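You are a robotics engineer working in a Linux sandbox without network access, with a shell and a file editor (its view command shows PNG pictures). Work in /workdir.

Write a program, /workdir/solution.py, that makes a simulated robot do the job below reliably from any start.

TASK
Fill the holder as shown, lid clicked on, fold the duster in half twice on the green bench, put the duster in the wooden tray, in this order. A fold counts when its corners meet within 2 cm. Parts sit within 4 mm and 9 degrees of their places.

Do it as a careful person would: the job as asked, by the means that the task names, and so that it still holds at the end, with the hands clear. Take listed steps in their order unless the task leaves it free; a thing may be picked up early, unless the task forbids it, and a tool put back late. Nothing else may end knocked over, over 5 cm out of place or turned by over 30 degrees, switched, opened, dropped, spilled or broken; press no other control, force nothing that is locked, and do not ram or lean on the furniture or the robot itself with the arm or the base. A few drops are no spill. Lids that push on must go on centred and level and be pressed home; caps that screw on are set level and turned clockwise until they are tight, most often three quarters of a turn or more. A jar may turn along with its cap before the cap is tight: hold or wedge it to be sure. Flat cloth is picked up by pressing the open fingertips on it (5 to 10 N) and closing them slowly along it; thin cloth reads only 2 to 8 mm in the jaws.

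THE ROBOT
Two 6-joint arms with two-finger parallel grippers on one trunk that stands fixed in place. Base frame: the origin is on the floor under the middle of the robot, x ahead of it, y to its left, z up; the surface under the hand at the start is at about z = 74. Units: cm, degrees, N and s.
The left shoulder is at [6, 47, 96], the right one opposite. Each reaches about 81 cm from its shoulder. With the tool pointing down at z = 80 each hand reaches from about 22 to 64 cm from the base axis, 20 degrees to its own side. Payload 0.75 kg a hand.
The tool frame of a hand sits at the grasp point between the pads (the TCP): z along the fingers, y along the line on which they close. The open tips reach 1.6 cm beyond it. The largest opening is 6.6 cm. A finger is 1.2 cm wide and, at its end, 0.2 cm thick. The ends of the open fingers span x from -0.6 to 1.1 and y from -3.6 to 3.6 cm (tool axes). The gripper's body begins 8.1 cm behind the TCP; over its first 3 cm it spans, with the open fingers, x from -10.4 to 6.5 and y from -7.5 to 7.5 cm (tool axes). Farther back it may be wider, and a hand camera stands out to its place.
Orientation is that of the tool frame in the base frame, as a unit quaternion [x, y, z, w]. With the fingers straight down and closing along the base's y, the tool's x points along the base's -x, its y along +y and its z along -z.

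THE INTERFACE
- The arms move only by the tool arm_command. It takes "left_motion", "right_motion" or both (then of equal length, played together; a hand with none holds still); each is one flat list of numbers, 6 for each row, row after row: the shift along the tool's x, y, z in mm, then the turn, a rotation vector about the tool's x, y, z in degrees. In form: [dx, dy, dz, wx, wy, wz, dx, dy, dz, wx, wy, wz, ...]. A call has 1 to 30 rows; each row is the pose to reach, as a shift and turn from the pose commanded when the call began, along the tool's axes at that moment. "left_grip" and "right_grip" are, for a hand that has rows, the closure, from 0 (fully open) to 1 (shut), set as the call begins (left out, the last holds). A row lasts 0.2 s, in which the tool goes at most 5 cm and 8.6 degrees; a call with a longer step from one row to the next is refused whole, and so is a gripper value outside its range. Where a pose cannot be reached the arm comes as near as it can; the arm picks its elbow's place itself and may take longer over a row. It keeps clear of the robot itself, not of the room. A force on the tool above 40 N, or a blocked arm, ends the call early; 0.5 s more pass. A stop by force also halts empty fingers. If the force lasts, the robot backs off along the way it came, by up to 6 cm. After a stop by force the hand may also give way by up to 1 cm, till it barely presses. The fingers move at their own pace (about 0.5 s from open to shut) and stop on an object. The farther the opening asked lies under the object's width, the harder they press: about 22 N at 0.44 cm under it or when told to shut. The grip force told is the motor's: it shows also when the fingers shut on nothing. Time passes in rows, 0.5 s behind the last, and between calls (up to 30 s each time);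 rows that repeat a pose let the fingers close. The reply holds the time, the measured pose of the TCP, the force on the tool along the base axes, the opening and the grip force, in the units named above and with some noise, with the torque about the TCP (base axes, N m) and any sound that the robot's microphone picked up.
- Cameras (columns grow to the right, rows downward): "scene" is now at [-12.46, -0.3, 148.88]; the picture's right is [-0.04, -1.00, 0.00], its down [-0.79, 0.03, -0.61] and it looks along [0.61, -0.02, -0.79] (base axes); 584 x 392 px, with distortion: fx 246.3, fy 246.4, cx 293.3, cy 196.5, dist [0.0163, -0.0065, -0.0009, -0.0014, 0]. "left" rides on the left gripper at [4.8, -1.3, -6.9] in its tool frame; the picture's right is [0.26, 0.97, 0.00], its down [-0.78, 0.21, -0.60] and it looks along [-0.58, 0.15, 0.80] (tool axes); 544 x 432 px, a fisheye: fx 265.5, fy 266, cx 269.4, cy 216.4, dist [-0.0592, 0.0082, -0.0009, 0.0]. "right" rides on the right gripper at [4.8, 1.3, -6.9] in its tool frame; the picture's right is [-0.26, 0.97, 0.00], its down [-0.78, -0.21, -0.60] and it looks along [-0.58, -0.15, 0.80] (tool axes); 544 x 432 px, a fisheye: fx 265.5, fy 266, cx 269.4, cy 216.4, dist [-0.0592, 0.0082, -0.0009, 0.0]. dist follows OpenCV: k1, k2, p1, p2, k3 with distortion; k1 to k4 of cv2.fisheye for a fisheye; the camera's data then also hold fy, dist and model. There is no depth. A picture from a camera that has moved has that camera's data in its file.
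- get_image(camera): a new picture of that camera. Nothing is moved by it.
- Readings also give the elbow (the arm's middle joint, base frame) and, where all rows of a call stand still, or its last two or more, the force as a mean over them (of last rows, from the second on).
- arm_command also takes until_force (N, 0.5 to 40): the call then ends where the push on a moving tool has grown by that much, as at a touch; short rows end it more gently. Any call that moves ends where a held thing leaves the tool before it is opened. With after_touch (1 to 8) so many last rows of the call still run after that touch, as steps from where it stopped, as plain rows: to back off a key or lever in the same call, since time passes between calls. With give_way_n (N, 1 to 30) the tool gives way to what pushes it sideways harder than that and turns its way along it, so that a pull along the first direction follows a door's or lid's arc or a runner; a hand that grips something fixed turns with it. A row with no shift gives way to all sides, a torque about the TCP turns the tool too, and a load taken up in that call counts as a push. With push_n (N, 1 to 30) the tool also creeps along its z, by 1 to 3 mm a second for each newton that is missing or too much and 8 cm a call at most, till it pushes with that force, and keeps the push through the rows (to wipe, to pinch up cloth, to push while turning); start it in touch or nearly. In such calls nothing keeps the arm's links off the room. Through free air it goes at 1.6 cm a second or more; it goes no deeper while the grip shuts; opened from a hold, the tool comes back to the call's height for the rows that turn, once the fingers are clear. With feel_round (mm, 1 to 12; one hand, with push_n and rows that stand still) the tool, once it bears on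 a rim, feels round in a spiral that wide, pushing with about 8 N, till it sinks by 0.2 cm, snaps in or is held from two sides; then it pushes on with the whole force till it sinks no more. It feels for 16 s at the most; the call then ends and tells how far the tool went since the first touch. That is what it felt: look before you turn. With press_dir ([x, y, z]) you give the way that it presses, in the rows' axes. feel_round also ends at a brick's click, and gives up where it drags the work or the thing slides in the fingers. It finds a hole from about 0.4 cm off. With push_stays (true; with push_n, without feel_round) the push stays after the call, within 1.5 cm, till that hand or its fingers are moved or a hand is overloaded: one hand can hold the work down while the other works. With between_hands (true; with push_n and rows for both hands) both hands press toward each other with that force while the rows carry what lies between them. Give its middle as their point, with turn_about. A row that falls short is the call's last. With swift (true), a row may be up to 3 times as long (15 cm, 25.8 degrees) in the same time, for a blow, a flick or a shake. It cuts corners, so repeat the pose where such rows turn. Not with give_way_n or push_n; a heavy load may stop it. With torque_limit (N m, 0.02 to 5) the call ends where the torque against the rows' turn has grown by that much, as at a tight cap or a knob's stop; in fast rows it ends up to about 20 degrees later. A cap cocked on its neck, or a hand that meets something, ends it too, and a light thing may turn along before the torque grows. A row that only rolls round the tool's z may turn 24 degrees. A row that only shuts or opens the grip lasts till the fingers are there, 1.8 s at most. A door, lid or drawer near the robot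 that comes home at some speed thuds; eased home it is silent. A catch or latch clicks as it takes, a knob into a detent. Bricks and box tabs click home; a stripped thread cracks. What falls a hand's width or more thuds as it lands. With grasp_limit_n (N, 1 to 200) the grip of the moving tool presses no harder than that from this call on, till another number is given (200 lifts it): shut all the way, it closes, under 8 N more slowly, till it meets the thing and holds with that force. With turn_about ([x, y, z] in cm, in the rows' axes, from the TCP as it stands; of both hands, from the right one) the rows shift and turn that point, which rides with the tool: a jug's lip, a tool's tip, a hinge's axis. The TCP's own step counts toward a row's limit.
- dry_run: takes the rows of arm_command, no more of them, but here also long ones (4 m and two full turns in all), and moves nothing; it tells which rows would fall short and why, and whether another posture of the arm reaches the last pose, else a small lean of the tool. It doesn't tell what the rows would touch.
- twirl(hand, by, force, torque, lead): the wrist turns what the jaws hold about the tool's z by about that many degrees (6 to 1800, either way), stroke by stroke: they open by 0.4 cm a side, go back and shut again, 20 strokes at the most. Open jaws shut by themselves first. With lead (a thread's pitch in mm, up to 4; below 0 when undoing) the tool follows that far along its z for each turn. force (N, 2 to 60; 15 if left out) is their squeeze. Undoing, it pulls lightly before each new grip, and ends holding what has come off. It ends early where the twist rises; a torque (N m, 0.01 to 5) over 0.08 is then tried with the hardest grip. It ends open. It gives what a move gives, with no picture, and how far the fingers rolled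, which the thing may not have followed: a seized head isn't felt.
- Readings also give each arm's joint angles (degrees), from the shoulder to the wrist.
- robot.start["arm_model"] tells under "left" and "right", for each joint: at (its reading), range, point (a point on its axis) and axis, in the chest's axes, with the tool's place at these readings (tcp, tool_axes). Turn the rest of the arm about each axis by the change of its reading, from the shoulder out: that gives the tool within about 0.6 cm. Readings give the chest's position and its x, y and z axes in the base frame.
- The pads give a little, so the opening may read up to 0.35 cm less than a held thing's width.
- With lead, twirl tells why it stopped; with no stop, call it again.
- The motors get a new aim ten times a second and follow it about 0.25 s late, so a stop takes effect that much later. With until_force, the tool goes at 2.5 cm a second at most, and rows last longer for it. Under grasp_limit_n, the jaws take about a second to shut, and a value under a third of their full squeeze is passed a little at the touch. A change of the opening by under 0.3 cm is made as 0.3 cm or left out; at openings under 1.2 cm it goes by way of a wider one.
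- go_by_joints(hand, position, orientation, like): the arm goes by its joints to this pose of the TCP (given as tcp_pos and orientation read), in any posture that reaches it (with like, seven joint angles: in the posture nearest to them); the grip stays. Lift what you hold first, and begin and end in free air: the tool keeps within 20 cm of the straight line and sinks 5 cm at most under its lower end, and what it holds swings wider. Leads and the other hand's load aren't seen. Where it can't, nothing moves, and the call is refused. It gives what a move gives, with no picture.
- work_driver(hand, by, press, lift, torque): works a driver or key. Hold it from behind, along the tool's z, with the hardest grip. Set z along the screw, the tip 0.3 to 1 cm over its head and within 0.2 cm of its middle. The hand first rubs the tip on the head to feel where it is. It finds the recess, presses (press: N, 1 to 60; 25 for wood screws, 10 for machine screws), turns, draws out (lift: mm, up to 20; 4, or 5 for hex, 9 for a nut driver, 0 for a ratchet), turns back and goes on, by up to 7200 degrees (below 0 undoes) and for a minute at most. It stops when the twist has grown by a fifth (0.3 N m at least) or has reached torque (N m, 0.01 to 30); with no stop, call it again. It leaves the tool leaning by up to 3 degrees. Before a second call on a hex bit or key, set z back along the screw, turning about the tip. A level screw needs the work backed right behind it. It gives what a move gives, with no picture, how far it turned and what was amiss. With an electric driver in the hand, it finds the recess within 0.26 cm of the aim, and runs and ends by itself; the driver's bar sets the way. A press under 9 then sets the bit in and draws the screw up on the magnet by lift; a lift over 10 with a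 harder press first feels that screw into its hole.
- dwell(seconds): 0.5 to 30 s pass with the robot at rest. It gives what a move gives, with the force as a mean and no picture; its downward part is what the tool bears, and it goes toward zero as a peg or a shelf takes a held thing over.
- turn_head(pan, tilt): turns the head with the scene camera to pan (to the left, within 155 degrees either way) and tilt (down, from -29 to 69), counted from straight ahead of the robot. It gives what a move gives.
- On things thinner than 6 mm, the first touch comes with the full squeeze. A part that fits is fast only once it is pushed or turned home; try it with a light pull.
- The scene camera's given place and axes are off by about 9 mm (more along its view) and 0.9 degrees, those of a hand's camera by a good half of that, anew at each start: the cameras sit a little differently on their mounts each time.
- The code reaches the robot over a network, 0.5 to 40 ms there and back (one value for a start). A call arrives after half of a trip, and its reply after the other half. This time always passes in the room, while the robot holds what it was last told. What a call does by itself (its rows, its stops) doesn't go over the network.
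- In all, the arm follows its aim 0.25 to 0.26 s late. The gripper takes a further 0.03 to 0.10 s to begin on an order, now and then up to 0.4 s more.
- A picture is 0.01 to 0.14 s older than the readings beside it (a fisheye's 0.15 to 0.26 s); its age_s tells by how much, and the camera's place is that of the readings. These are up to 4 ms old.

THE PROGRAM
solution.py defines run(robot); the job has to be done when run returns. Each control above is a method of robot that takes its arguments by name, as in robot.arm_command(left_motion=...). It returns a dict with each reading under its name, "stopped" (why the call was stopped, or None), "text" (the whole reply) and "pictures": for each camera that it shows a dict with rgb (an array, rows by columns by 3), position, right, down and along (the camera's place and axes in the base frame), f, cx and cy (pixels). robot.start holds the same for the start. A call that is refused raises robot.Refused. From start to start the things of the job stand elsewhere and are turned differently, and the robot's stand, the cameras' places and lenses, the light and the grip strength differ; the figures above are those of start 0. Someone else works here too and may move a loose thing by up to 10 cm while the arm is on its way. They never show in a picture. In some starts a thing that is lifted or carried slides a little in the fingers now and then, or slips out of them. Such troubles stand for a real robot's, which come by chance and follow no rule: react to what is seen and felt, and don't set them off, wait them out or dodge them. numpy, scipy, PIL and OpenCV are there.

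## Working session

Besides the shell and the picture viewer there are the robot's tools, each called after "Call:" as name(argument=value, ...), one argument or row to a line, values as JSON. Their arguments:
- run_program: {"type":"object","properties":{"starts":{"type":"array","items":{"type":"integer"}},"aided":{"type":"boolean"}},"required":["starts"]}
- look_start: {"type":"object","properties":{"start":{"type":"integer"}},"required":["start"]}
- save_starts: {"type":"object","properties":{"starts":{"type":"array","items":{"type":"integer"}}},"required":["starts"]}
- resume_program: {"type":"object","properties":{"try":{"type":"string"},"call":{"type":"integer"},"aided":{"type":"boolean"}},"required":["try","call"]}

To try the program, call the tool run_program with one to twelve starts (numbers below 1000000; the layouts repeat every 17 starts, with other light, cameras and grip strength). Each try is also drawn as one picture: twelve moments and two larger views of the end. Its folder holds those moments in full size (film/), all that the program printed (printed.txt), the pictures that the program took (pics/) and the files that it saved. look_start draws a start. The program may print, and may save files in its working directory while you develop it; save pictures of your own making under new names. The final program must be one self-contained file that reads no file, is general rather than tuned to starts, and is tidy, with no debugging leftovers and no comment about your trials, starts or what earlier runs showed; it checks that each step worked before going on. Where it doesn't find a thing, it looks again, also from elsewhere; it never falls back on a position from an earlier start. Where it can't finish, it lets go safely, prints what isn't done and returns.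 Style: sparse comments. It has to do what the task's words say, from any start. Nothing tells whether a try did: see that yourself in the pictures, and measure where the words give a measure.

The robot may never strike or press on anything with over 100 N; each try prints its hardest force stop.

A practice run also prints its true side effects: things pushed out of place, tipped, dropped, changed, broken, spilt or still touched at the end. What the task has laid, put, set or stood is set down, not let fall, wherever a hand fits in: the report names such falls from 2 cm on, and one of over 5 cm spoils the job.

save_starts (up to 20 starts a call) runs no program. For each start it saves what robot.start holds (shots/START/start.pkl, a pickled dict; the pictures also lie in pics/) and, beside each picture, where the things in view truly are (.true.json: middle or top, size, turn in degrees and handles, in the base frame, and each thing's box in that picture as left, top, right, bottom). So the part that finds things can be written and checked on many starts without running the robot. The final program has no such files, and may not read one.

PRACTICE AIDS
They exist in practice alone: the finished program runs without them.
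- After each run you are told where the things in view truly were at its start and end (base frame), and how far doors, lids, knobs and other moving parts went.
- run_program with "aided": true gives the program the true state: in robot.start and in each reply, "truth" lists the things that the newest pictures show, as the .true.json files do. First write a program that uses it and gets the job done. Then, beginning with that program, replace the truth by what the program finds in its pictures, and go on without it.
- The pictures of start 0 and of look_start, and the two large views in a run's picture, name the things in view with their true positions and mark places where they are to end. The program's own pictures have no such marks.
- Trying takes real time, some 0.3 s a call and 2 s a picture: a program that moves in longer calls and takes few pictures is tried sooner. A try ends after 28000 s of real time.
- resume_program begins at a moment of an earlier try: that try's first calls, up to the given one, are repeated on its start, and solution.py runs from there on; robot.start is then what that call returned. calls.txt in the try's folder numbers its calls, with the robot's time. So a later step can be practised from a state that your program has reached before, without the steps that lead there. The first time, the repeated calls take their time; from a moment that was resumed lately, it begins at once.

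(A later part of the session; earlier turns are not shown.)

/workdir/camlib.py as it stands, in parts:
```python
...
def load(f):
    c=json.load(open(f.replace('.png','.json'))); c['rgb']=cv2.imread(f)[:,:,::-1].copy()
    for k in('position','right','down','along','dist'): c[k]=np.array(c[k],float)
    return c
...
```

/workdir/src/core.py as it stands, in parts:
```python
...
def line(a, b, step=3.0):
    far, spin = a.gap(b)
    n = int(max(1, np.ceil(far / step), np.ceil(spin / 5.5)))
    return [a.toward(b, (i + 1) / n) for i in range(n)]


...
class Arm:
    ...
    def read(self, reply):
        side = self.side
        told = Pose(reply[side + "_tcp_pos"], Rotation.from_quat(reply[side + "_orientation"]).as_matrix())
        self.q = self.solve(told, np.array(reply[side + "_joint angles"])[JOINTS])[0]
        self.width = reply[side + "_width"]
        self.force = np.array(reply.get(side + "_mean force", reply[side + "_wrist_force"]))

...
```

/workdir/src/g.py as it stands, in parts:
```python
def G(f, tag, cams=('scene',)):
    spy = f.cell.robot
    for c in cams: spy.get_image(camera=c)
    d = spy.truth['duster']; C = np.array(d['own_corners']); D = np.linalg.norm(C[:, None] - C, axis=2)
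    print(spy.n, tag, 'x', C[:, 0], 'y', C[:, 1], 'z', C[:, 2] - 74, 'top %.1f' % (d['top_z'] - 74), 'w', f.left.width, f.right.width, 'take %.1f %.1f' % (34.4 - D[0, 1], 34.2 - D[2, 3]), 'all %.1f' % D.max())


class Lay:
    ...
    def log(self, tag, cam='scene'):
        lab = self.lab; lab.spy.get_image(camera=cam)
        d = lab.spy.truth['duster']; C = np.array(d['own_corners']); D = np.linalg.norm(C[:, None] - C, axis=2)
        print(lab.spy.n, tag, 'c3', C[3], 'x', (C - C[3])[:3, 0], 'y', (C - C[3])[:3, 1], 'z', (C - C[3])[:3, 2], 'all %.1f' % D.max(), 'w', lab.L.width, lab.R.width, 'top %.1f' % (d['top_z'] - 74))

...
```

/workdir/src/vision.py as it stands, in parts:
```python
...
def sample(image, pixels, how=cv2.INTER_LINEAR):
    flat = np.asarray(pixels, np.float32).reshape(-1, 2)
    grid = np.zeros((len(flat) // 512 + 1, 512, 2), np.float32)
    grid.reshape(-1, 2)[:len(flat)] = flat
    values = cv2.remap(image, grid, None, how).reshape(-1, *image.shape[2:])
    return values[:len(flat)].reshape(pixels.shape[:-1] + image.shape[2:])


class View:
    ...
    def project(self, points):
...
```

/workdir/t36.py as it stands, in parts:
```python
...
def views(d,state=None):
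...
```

View /workdir/pics/a.png

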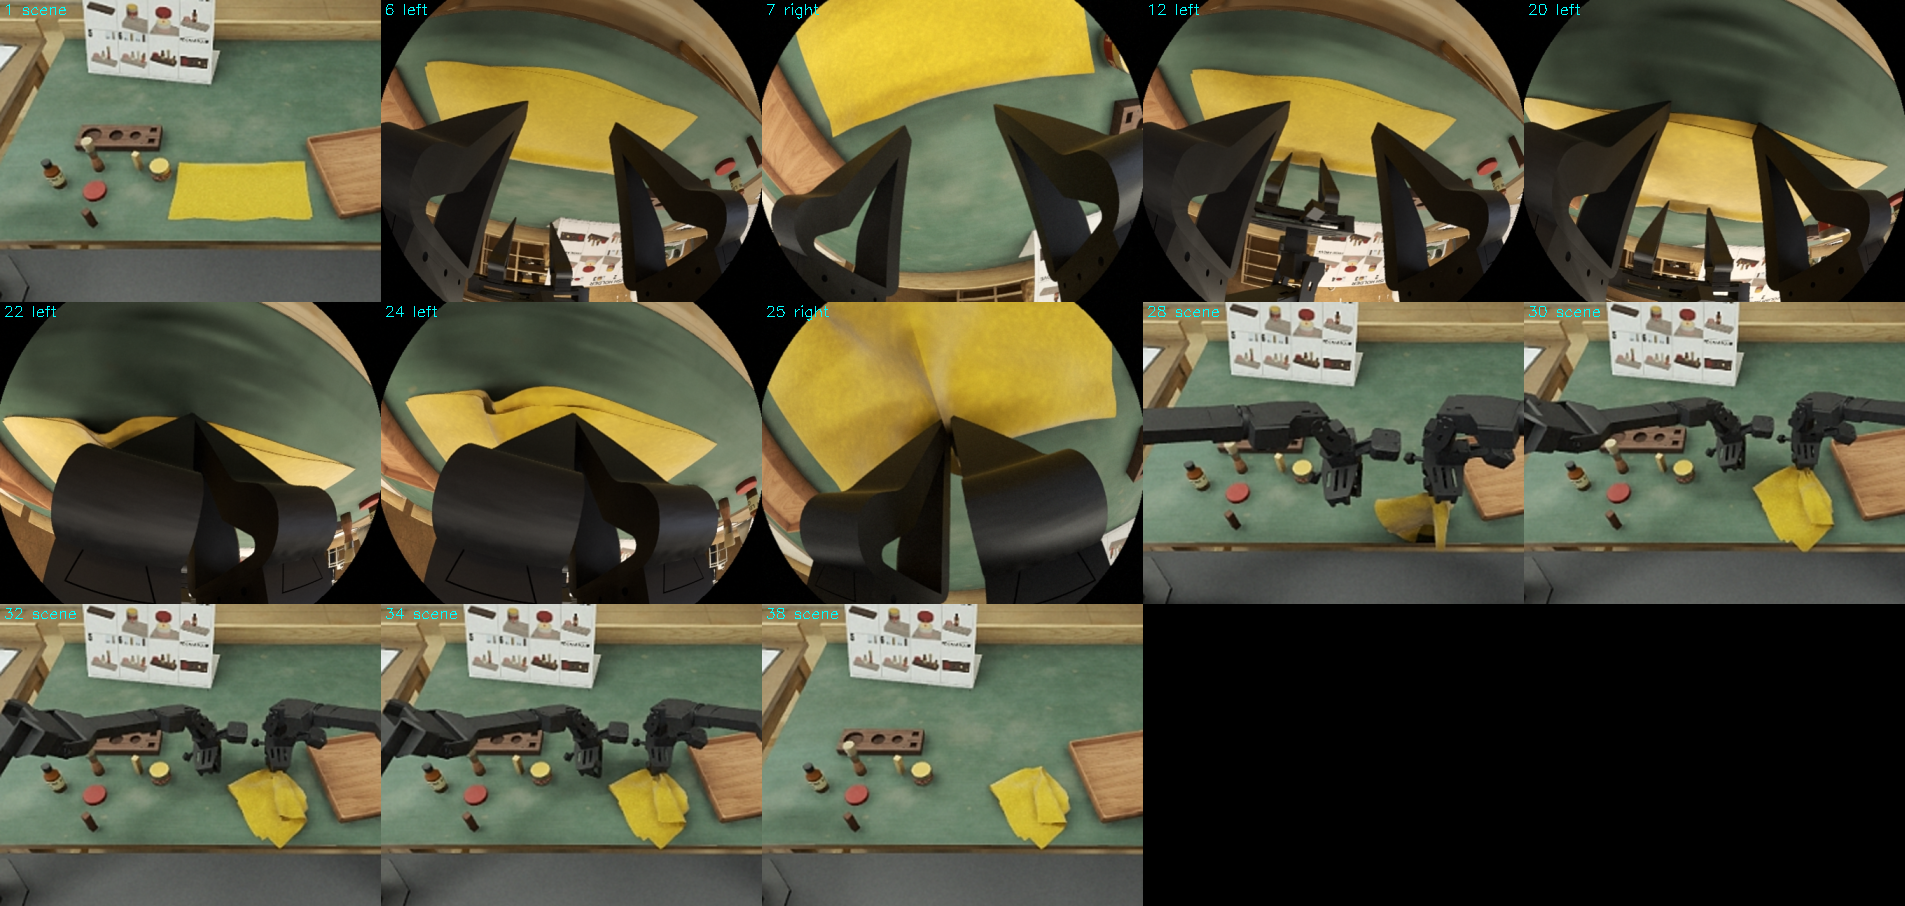

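```bash
cd /workdir && for s in 0 3 4 6 9 11 12 14; do echo "== $s"; awk '/^time/{f=1} f' runs/049_start$s/debug.txt | grep "hanging\|true\|pinched\|left ends\|bear" | sed -n '4,13p' | grep -v "bear" | cut -c1-140; done
python - <<'EOF'
import pickle,cv2,numpy as np,re
o=[]
for s in (0,3,4,6,9,11,12,14):
    L=pickle.load(open(f'/workdir/runs/049_start{s}/log.pkl','rb'))['log']
    t=open(f'/workdir/runs/049_start{s}/debug.txt').read()
    n=[int(m) for m in re.findall(r'(\d+) pinched',t)][1]
    before=[i for i in range(n) if 'left' in L[i][2].get('pictures',{})][-1]
    after=[i for i in range(n,len(L)) if 'left' in L[i][2].get('pictures',{})]
    for i in [before]+after[:1]:
        im=L[i][2]['pictures']['left']['rgb'][:260,:,::-1].copy();cv2.putText(im,f'{s} {i}',(3,14),0,.5,(255,255,0),1);o.append(im)
while len(o)%4:o.append(o[0]*0)
cv2.imwrite('/workdir/pics/a.png',cv2.resize(np.vstack([np.hstack(o[i:i+4]) for i in range(0,len(o),4)]),None,fx=.85,fy=.85,interpolation=3))
EOF
```

```text
== 0
58 pinched [[34.0,14.2],[33.6,-20.2],[63.7,-20.9],[63.7,13.5]] top 75.7 w 0.21 0.7 pairs 30.1 all 46.0
66 hanging [[26.3,15.6,76.8],[26.7,-18.8,77.1],[26.7,-19.6,77.3],[27.3,14.7,77.0]] top 94.1 w 0.21 0.21 pairs 1.4 all 35.2
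    true [[31.4,15.7],[31.2,-18.7,74.2],[32.1,-19.4],[32.4,14.9]] top 75.6 w 3.33 3.3 pairs 1.3 all 35.1
  left ends [ 31.82 -19.39  34.35  15.89] 35.37 spot [32.07 -2.03]
90 pinched [[31.9,14.1,74.2],[32.1,-17.5],[33.6,-19.6],[32.3,13.3]] top 78.1 w 0.18 0.44 pairs 2.6 all 33.7
98 hanging [[27.8,0.9,74.8],[27.5,1.9,78.7],[31.6,-17.0],[34.8,-10.6]] top 94.2 w 0.18 0.18 pairs 7.2 all 19.9
    true [[29.5,1.6],[32.6,3.2],[32.4,-17.5,74.5],[35.9,-10.9,74.0]] top 80.0 w 3.28 3.28 pairs 7.5 all 20.7
== 3
55 pinched [[23.0,17.8],[25.9,-16.5],[55.9,-14.5],[52.7,19.8]] top 75.7 w 0.18 0.2 pairs 30.1 all 46.1
63 hanging [[25.2,14.1,76.5],[24.8,-20.2,76.7],[25.3,-20.9,76.8],[25.3,13.3,76.9]] top 93.6 w 0.18 0.18 pairs 0.9 all 35.0
    true [[29.0,14.2],[29.2,-20.3,74.2],[30.2,-20.8],[30.2,13.2]] top 75.6 w 3.28 3.3 pairs 1.6 all 35.0
  left ends [ 31.25 -20.99  31.75  14.26] 35.25 spot [30.7 -3.7]
89 pinched [[29.4,12.5],[28.9,-18.3],[30.7,-20.3],[31.6,13.0]] top 77.0 w 0.0 0.16 pairs 2.7 all 33.3
== 4
58 pinched [[28.8,12.3],[27.7,-22.0],[57.6,-23.5],[58.5,10.9]] top 75.7 w 0.19 0.22 pairs 29.9 all 45.9
66 hanging [[25.2,12.5,76.6],[24.9,-21.8,76.8],[25.5,-22.5,77.0],[25.4,11.8,76.9]] top 93.7 w 0.19 0.22 pairs 0.9 all 35.0
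    true [[29.5,12.7],[29.1,-21.7],[29.9,-22.2],[30.6,12.0]] top 75.6 w 3.29 3.32 pairs 1.3 all 34.9
  left ends [ 29.7  -22.21  33.15  12.49] 34.88 spot [30.7  -5.14]
89 pinched [[28.8,10.5],[30.9,-19.9],[32.2,-21.9],[30.3,10.6]] top 77.3 w 0.19 0.19 pairs 2.4 all 32.6
98 hanging [[25.9,4.2,76.8],[23.7,-1.3,76.5],[27.1,-18.8],[34.8,-8.7]] top 93.5 w 0.16 0.19 pairs 12.7 all 23.2
    true [[32.8,6.2],[29.0,-0.7],[26.2,-19.1],[35.1,-8.8,74.0]] top 77.3 w 3.27 3.32 pairs 13.6 all 26.1
== 6
58 pinched [[34.7,14.2],[33.1,-20.1],[63.0,-22.2],[64.4,12.2]] top 75.7 w 0.19 0.25 pairs 30.0 all 46.1
66 hanging [[25.1,12.3,76.7],[24.9,-22.0,77.3],[25.5,-22.7,77.4],[25.2,11.6,76.9]] top 94.2 w 0.19 0.22 pairs 0.9 all 35.0
    true [[30.0,12.6],[29.3,-21.7],[30.1,-22.3],[30.8,11.7]] top 75.6 w 3.29 3.32 pairs 1.2 all 34.9
  left ends [ 29.9  -22.21  33.04  12.55] 34.9 spot [31.08 -5.14]
91 pinched [[29.6,10.3,74.2],[31.8,-22.2,74.2],[32.3,-22.8],[30.6,9.8]] top 77.5 w 0.0 0.19 pairs 1.1 all 33.2
== 9
56 pinched [[27.7,13.4],[30.0,-20.9],[59.8,-19.5],[57.4,14.8]] top 75.7 w 0.2 0.2 pairs 29.8 all 46.0
64 hanging [[25.0,12.9,76.9],[25.2,-21.4,76.9],[25.4,-22.0,76.9],[25.0,12.0,77.3]] top 93.7 w 0.2 0.2 pairs 1.0 all 34.9
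    true [[29.5,12.7],[29.1,-21.5],[30.1,-22.0],[30.4,11.9]] top 75.6 w 3.3 3.3 pairs 1.2 all 34.7
  left ends [ 31.01 -22.25  31.74  12.36] 34.62 spot [30.65 -5.28]
85 pinched [[28.8,10.4],[30.3,-20.7,74.2],[31.3,-21.9],[31.0,11.2]] top 77.5 w 0.0 0.33 pairs 2.3 all 33.1
== 11
56 pinched [[27.2,20.2],[26.5,-14.2],[56.3,-15.4],[57.1,19.0]] top 75.6 w 0.54 0.24 pairs 29.9 all 46.0
64 hanging [[25.4,12.7,76.9],[25.4,-21.6,77.0],[25.9,-22.4,77.1],[25.6,11.9,77.1]] top 93.9 w 0.2 0.24 pairs 0.9 all 35.1
    true [[29.9,12.7,74.2],[29.6,-21.6,74.2],[30.3,-22.3],[30.6,11.9]] top 75.5 w 3.29 3.33 pairs 1.1 all 35.0
  left ends [ 31.5  -22.11  32.01  12.74] 34.85 spot [30.41 -5.01]
90 pinched [[29.7,10.8],[29.3,-19.9,74.2],[29.6,-20.4],[29.9,9.9]] top 77.3 w 0.65 0.18 pairs 0.9 all 31.2
99 hanging [[26.5,3.0,76.7],[23.6,1.4,76.8],[23.7,1.9,76.7],[26.4,2.3,76.5]] top 94.1 w 0.18 0.18 pairs 0.7 all 3.3
    true [[31.5,4.1],[29.3,1.1,74.2],[29.5,1.7],[29.7,2.0]] top 76.2 w 3.29 3.29 pairs 2.8 all 3.7
== 12
58 pinched [[25.3,17.3],[24.4,-17.0],[54.2,-18.4],[54.9,16.0]] top 75.7 w 0.19 0.19 pairs 29.8 all 45.9
66 hanging [[24.5,12.8,76.8],[25.1,-21.5,76.9],[25.3,-22.2,77.0],[25.5,12.0,77.1]] top 93.8 w 0.19 0.19 pairs 1.3 all 35.0
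    true [[29.4,12.9],[29.5,-21.4,74.2],[30.4,-22.1],[30.3,12.1]] top 75.6 w 3.29 3.29 pairs 1.2 all 35.0
  left ends [ 30.77 -22.4   32.73  12.62] 35.08 spot [30.57 -5.17]
92 pinched [[29.4,11.0],[30.9,-21.5,74.2],[31.2,-22.0],[31.0,11.4]] top 77.9 w 0.0 0.19 pairs 1.6 all 33.4
== 14
55 pinched [[31.8,14.8],[31.4,-19.5],[61.3,-20.3],[61.6,14.0]] top 75.7 w 0.59 0.21 pairs 29.9 all 45.9
63 hanging [[25.2,14.6,77.3],[25.2,-19.7,77.1],[26.5,-20.5,77.2],[25.3,13.8,77.5]] top 94.0 w 0.21 0.21 pairs 1.5 all 35.1
    true [[29.6,14.7],[29.7,-19.7,74.2],[30.4,-20.3],[30.4,13.9]] top 75.6 w 3.31 3.31 pairs 1.1 all 35.0
  left ends [ 31.15 -20.72  32.12  14.  ] 34.73 spot [30.58 -3.68]
85 pinched [[29.2,12.7],[29.7,-17.8,74.2],[30.0,-18.4],[29.7,11.8]] top 77.7 w 0.21 0.21 pairs 1.0 all 31.1
94 hanging [[26.0,3.5,76.6],[23.5,2.3,77.1],[24.1,2.6,76.7],[26.1,3.0,76.7]] top 94.0 w 0.21 0.21 pairs 0.8 all 2.8
    true [[31.6,4.4],[29.3,1.6,74.2],[29.3,2.2],[30.1,2.5]] top 76.9 w 3.31 3.31 pairs 2.4 all 3.6
```

View /workdir/pics/a.png

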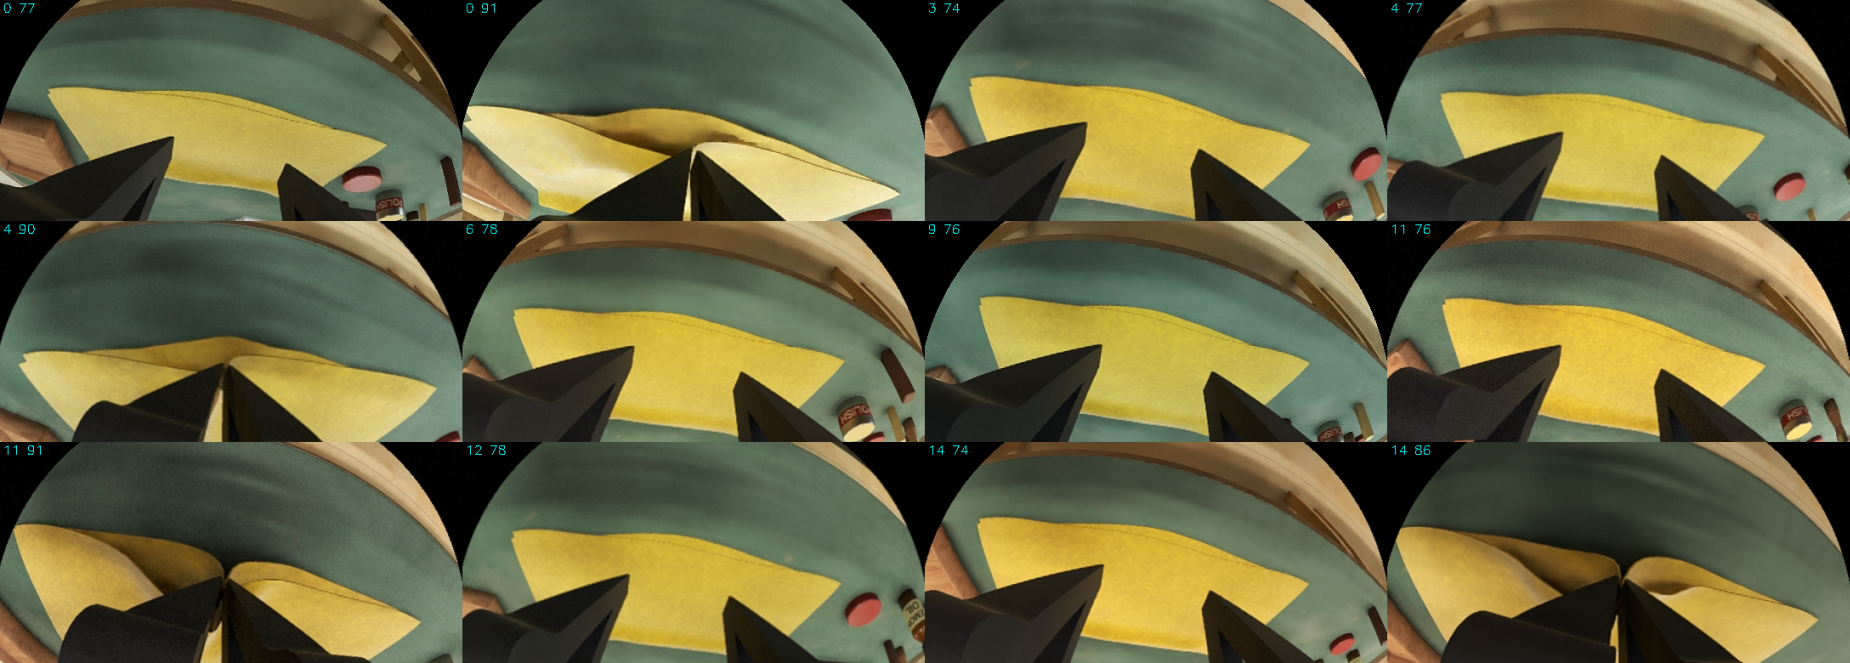

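```bash
cd /workdir && cat t36.py && sed -n 1,140p src/vision.py
```

```text
import pickle,numpy as np,sys,cv2,solution
from solution import *
from builtins import print
def views(d,state=None):
    D=pickle.load(open(d+'/log.pkl','rb'))
    class Fake: pass
    S=D['state'] or pickle.load(open(d+'/filled.pkl','rb'))
    spy=Fake(); spy.start=D['start']; cell=load_state(spy,S)
    for i,(n,kw,r) in enumerate(D['log']):
        if n=='get_image':
            c=kw['camera']; arm={'left':cell.rig.left,'right':cell.rig.right}.get(c)
            def mk():
                v=View(r['pictures'][c],arm)
                if not arm: v.pose=cell.survey.head_pose(v)
                return v
            yield i+1,c,mk,r,cell
        elif 'left_tcp_pos' in r:
            for a in cell.rig.arms: a.read(r)
if __name__=='__main__':
  o=[]
  for d,ns in (('runs/044_start13',(264,286,300,301,310,311)),('runs/043_start14',(9,36,39)),('runs/044_start4',(213,234,243))):
    for n,c,mk,r,cell in views(d):
        if n in ns:
            v=mk(); t=v.tones
            im=np.dstack([np.clip(t[...,1]*160,0,255),np.clip(t[...,1]*160,0,255)*0+v.likeness('yellow')*255,np.clip(t[...,0]*400,0,255)]).astype(np.uint8)
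            y=(v.likeness('yellow')>0.5)&(t[...,1]>0.45)&(v.free>0)
            print(d[-8:],n,c,np.percentile(t[y],[5,50,95],axis=0).T.round(2).tolist())
            g=np.clip((t[...,1]-0.6*t[...,0])*200+40,0,255).astype(np.uint8)
            o.append(cv2.resize(cv2.applyColorMap(g,cv2.COLORMAP_TURBO),(340,270)))
  cv2.imwrite('pics/a.png',np.vstack([np.hstack(o[i:i+4]) for i in range(0,12,4)]))


# ---------------------------------------------------------------- pictures

# Ranges of log(red/green), log(green/blue) and log(green), each counted from the bench's own colour.
COLOURS = {
    "green": ((-0.2, 0.07), (-0.12, 0.12), (-0.8, 0.5)),
    "yellow": ((0.12, 0.5), (0.27, 3.0), (-0.3, 2.0)),
    "sheen": ((0.2, 0.3), (0.25, 0.5), (0.2, 2.0)),
    "red": ((0.4, 3.0), (-0.25, 0.08), (-2.0, 0.6)),
    "walnut": ((0.22, 0.5), (-0.08, 0.1), (-0.65, 0.2)),
    "umber": ((0.2, 0.6), (-0.1, 0.22), (-3.0, -0.6)),
    "amber": ((0.45, 1.0), (0.22, 1.5), (-1.3, 0.2)),
    "cream": ((0.11, 0.32), (-0.03, 0.26), (-0.4, 2.0)),
    "straw": ((0.18, 0.4), (0.2, 0.48), (-0.6, 2.0)),
    "beech": ((0.3, 0.56), (0.1, 0.32), (-1.1, 0.7)),
    "black": ((0.0, 0.26), (-0.22, 0.12), (-3.0, -0.85)),
    "grey": ((0.04, 0.2), (-0.26, -0.08), (-1.3, 0.3)),
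    "paper": ((0.06, 0.32), (-0.3, -0.03), (0.25, 2.0)),
}

# The finger on the +y side with the jaws shut: corners of its sections, from the tip to the carriage.
FINGER = [((-0.19, 0.78), (0.0, 0.23), TIP), ((-1.45, 1.5), (0.33, 1.85), -1.8), ((-2.15, 1.9), (0.52, 2.55), -3.75),
          ((-2.5, 2.75), (0.6, 2.7), -4.7), ((-2.6, 2.9), (0.6, 2.7), -5.3), ((-2.1, 2.2), (0.6, 2.7), -6.6)]
FINGER_LINES = [((-0.19, -0.01, TIP), (-1.8, 0.43, -2.8), (0, 1, 0)),
                ((0.77, 0.23, TIP), (1.68, 2.11, -2.8), (-0.5, -1, 0)),
                ((-0.15, -0.01, TIP), (0.8, -0.01, TIP), (0, 0, -1))]


def sample(image, pixels, how=cv2.INTER_LINEAR):
    flat = np.asarray(pixels, np.float32).reshape(-1, 2)
    grid = np.zeros((len(flat) // 512 + 1, 512, 2), np.float32)
    grid.reshape(-1, 2)[:len(flat)] = flat
    values = cv2.remap(image, grid, None, how).reshape(-1, *image.shape[2:])
    return values[:len(flat)].reshape(pixels.shape[:-1] + image.shape[2:])


class View:
    """One picture, with its lens, its colours and the pixels that the hand leaves free."""

    def __init__(self, picture, arm=None):
        self.lens = picture
        self.told = self.pose = camera_pose(picture)
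        self.arm = arm
        rgb = np.ascontiguousarray(picture["rgb"], np.uint8)
        lab = cv2.cvtColor(rgb.astype(np.float32) / 255, cv2.COLOR_RGB2LAB)
        self.lab = cv2.GaussianBlur(lab * np.float32([1.5, 1.5, 1.5]), (0, 0), 0.6)
        logs = np.log(cv2.GaussianBlur(rgb.astype(np.float32), (0, 0), 0.7) + 12)
        self.tones = np.dstack([logs[..., 0] - logs[..., 1], logs[..., 1] - logs[..., 2], logs[..., 1]])
        self.maps = {}
        self.lit = np.ones(rgb.shape[:2], np.uint8)
        if arm:
            self.width, self.q = arm.width, arm.q
            rows, columns = np.indices(self.lit.shape)
            radius = np.hypot(columns - picture["cx"], rows - picture["cy"])
            rim = np.percentile(radius[rgb.max(2) > 45], 99.5)
            self.lit = (radius < rim).astype(np.uint8)
        self.free = self.lit
        self.refresh()
        self.tones -= self.bench_tone()

    def refresh(self):
        if not self.arm:
            return
        self.tool = self.arm.forward(self.q + self.arm.offsets)
        self.pose = self.tool @ self.arm.eye
        hidden = np.zeros_like(self.lit)
        for side in (-1, 1):
            rings = [np.array([[x, side * (y + self.width / 2), z] for x in xs for y in ys]) for xs, ys, z in FINGER]
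            for a, b in zip(rings, rings[1:]):
                for s in np.arange(4) / 4:
                    piece = np.r_[a + s * (b - a), a + (s + 0.25) * (b - a)]
                    cv2.fillConvexPoly(hidden, cv2.convexHull(self.project(self.tool(piece)).astype(np.int32)), 1)
        self.free = self.lit & (1 - cv2.dilate(hidden, np.ones((7, 7), np.uint8)))

    def bench_tone(self):
        spots = np.mgrid[25:95:0.7, -65:65:0.7, BENCH:BENCH + 1].reshape(3, -1).T
        pixels = self.project(spots)
        tones = sample(self.tones, pixels[self.sees(pixels)])
        if len(tones) < 50:
            tones = self.tones[self.free > 0]
        unlike = tones[:, 0] + np.maximum(0, np.abs(tones[:, 1] - 0.17) - 0.15) + np.maximum(0, 4.2 - tones[:, 2])
        tone = np.median(tones[unlike <= np.percentile(unlike, 12)], 0)
        for _ in range(4):
            near = (np.abs(tones - tone) < (0.07, 0.07, 0.5)).all(1)
            tone = np.median(tones[near], 0) if near.any() else tone
        return tone

    def project(self, points):
        x, y, z = np.moveaxis((points - self.pose.p) @ self.pose.R, -1, 0)
        k = self.lens["dist"]
        if self.lens["model"] == "fisheye":
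            radius = np.hypot(x, y) + 1e-9
            angle = np.minimum(np.arctan2(radius, z), 1.8)
            a2 = angle * angle
            gain = angle * (1 + a2 * (k[0] + a2 * (k[1] + a2 * (k[2] + a2 * k[3])))) / radius
            x, y = x * gain, y * gain
        else:
            z = np.maximum(z, 0.5 * np.hypot(x, y))
            x, y = x / z, y / z
            r2 = x * x + y * y
            gain = 1 + r2 * (k[0] + r2 * k[1])
            x, y = (x * gain + 2 * k[2] * x * y + k[3] * (r2 + 2 * x * x),
                    y * gain + 2 * k[3] * x * y + k[2] * (r2 + 2 * y * y))
        return np.stack([x * self.lens["f"] + self.lens["cx"], y * self.lens["fy"] + self.lens["cy"]], -1)

    def on_plane(self, points, z):
        """Where the lines of sight through the points meet the level z."""
        rays = points - self.pose.p
        return self.pose.p + rays * (z - self.pose.p[2]) / rays[..., 2:]

    def sees(self, pixels):
        return sample(self.free, pixels, cv2.INTER_NEAREST) > 0

    def likeness(self, colours):
        """How well each pixel fits one of the colours named, from 0 to 1."""
        if colours not in self.maps:
            fits = []
            for name in colours.split():
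                low, high = np.float32(COLOURS[name]).T
                beyond = np.maximum(0, np.maximum(low - self.tones, self.tones - high)) / np.float32([0.045, 0.05, 0.15])
                fits.append(np.exp(-(beyond ** 2).sum(2)))
            self.maps[colours] = np.max(fits, 0)
        return self.maps[colours]


# ---------------------------------------------------------------- shapes

class Body:
    """A rigid thing. Its surface is given as points, its edges as points with the face beside them."""

    symmetry = halo = last_seen = None
    channels = (1.0, 1.0, 1.0)

    def __init__(self, name):
        self.name = name
        self.pose = None
        self.skin_rows, self.edge_rows, self.colours = [], [], []

    def colour_index(self, colours):
```

```bash
cd /workdir && cat > t40.py <<'EOF'
from t36 import *
import re
o=[]
for s in (0,3,4,6,9,11,12,14):
    d=f'runs/049_start{s}'; t=open(d+'/debug.txt').read()
    n2=[int(m) for m in re.findall(r'(\d+) pinched',t)][1]
    best=None
    for n,c,mk,r,cell in views(d):
        if c=='left' and n2-20<n<n2: best=(mk(),r)
    v,r=best
    C=np.array([x for x in r['truth'] if x['name']=='duster'][0]['own_corners'])
    m=C.mean(0)
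    xs,ys=np.arange(-2.5,4,0.025),np.arange(10,-10,-0.025)
    grid=np.dstack([*np.meshgrid(m[0]+xs,m[1]+ys,indexing='ij'),np.full((len(xs),len(ys)),74.15)])[::-1]
    im=sample(np.ascontiguousarray(v.lens['rgb'][:,:,::-1]),v.project(grid),cv2.INTER_CUBIC)
    for y in (-2.25,0,2.25): cv2.line(im,(int(400-y*40),0),(int(400-y*40),40),(255,0,0),1)
    for x in range(-2,4): cv2.line(im,(0,int(160-x*40)),(20,int(160-x*40)),(255,0,0),1)
    cv2.putText(im,str(s),(30,14),0,.5,(255,0,0),1);o.append(im)
cv2.imwrite('pics/a.png',np.vstack([np.hstack(o[i:i+2]) for i in range(0,8,2)]))
EOF
python t40.py
```

```text
(no output)
```

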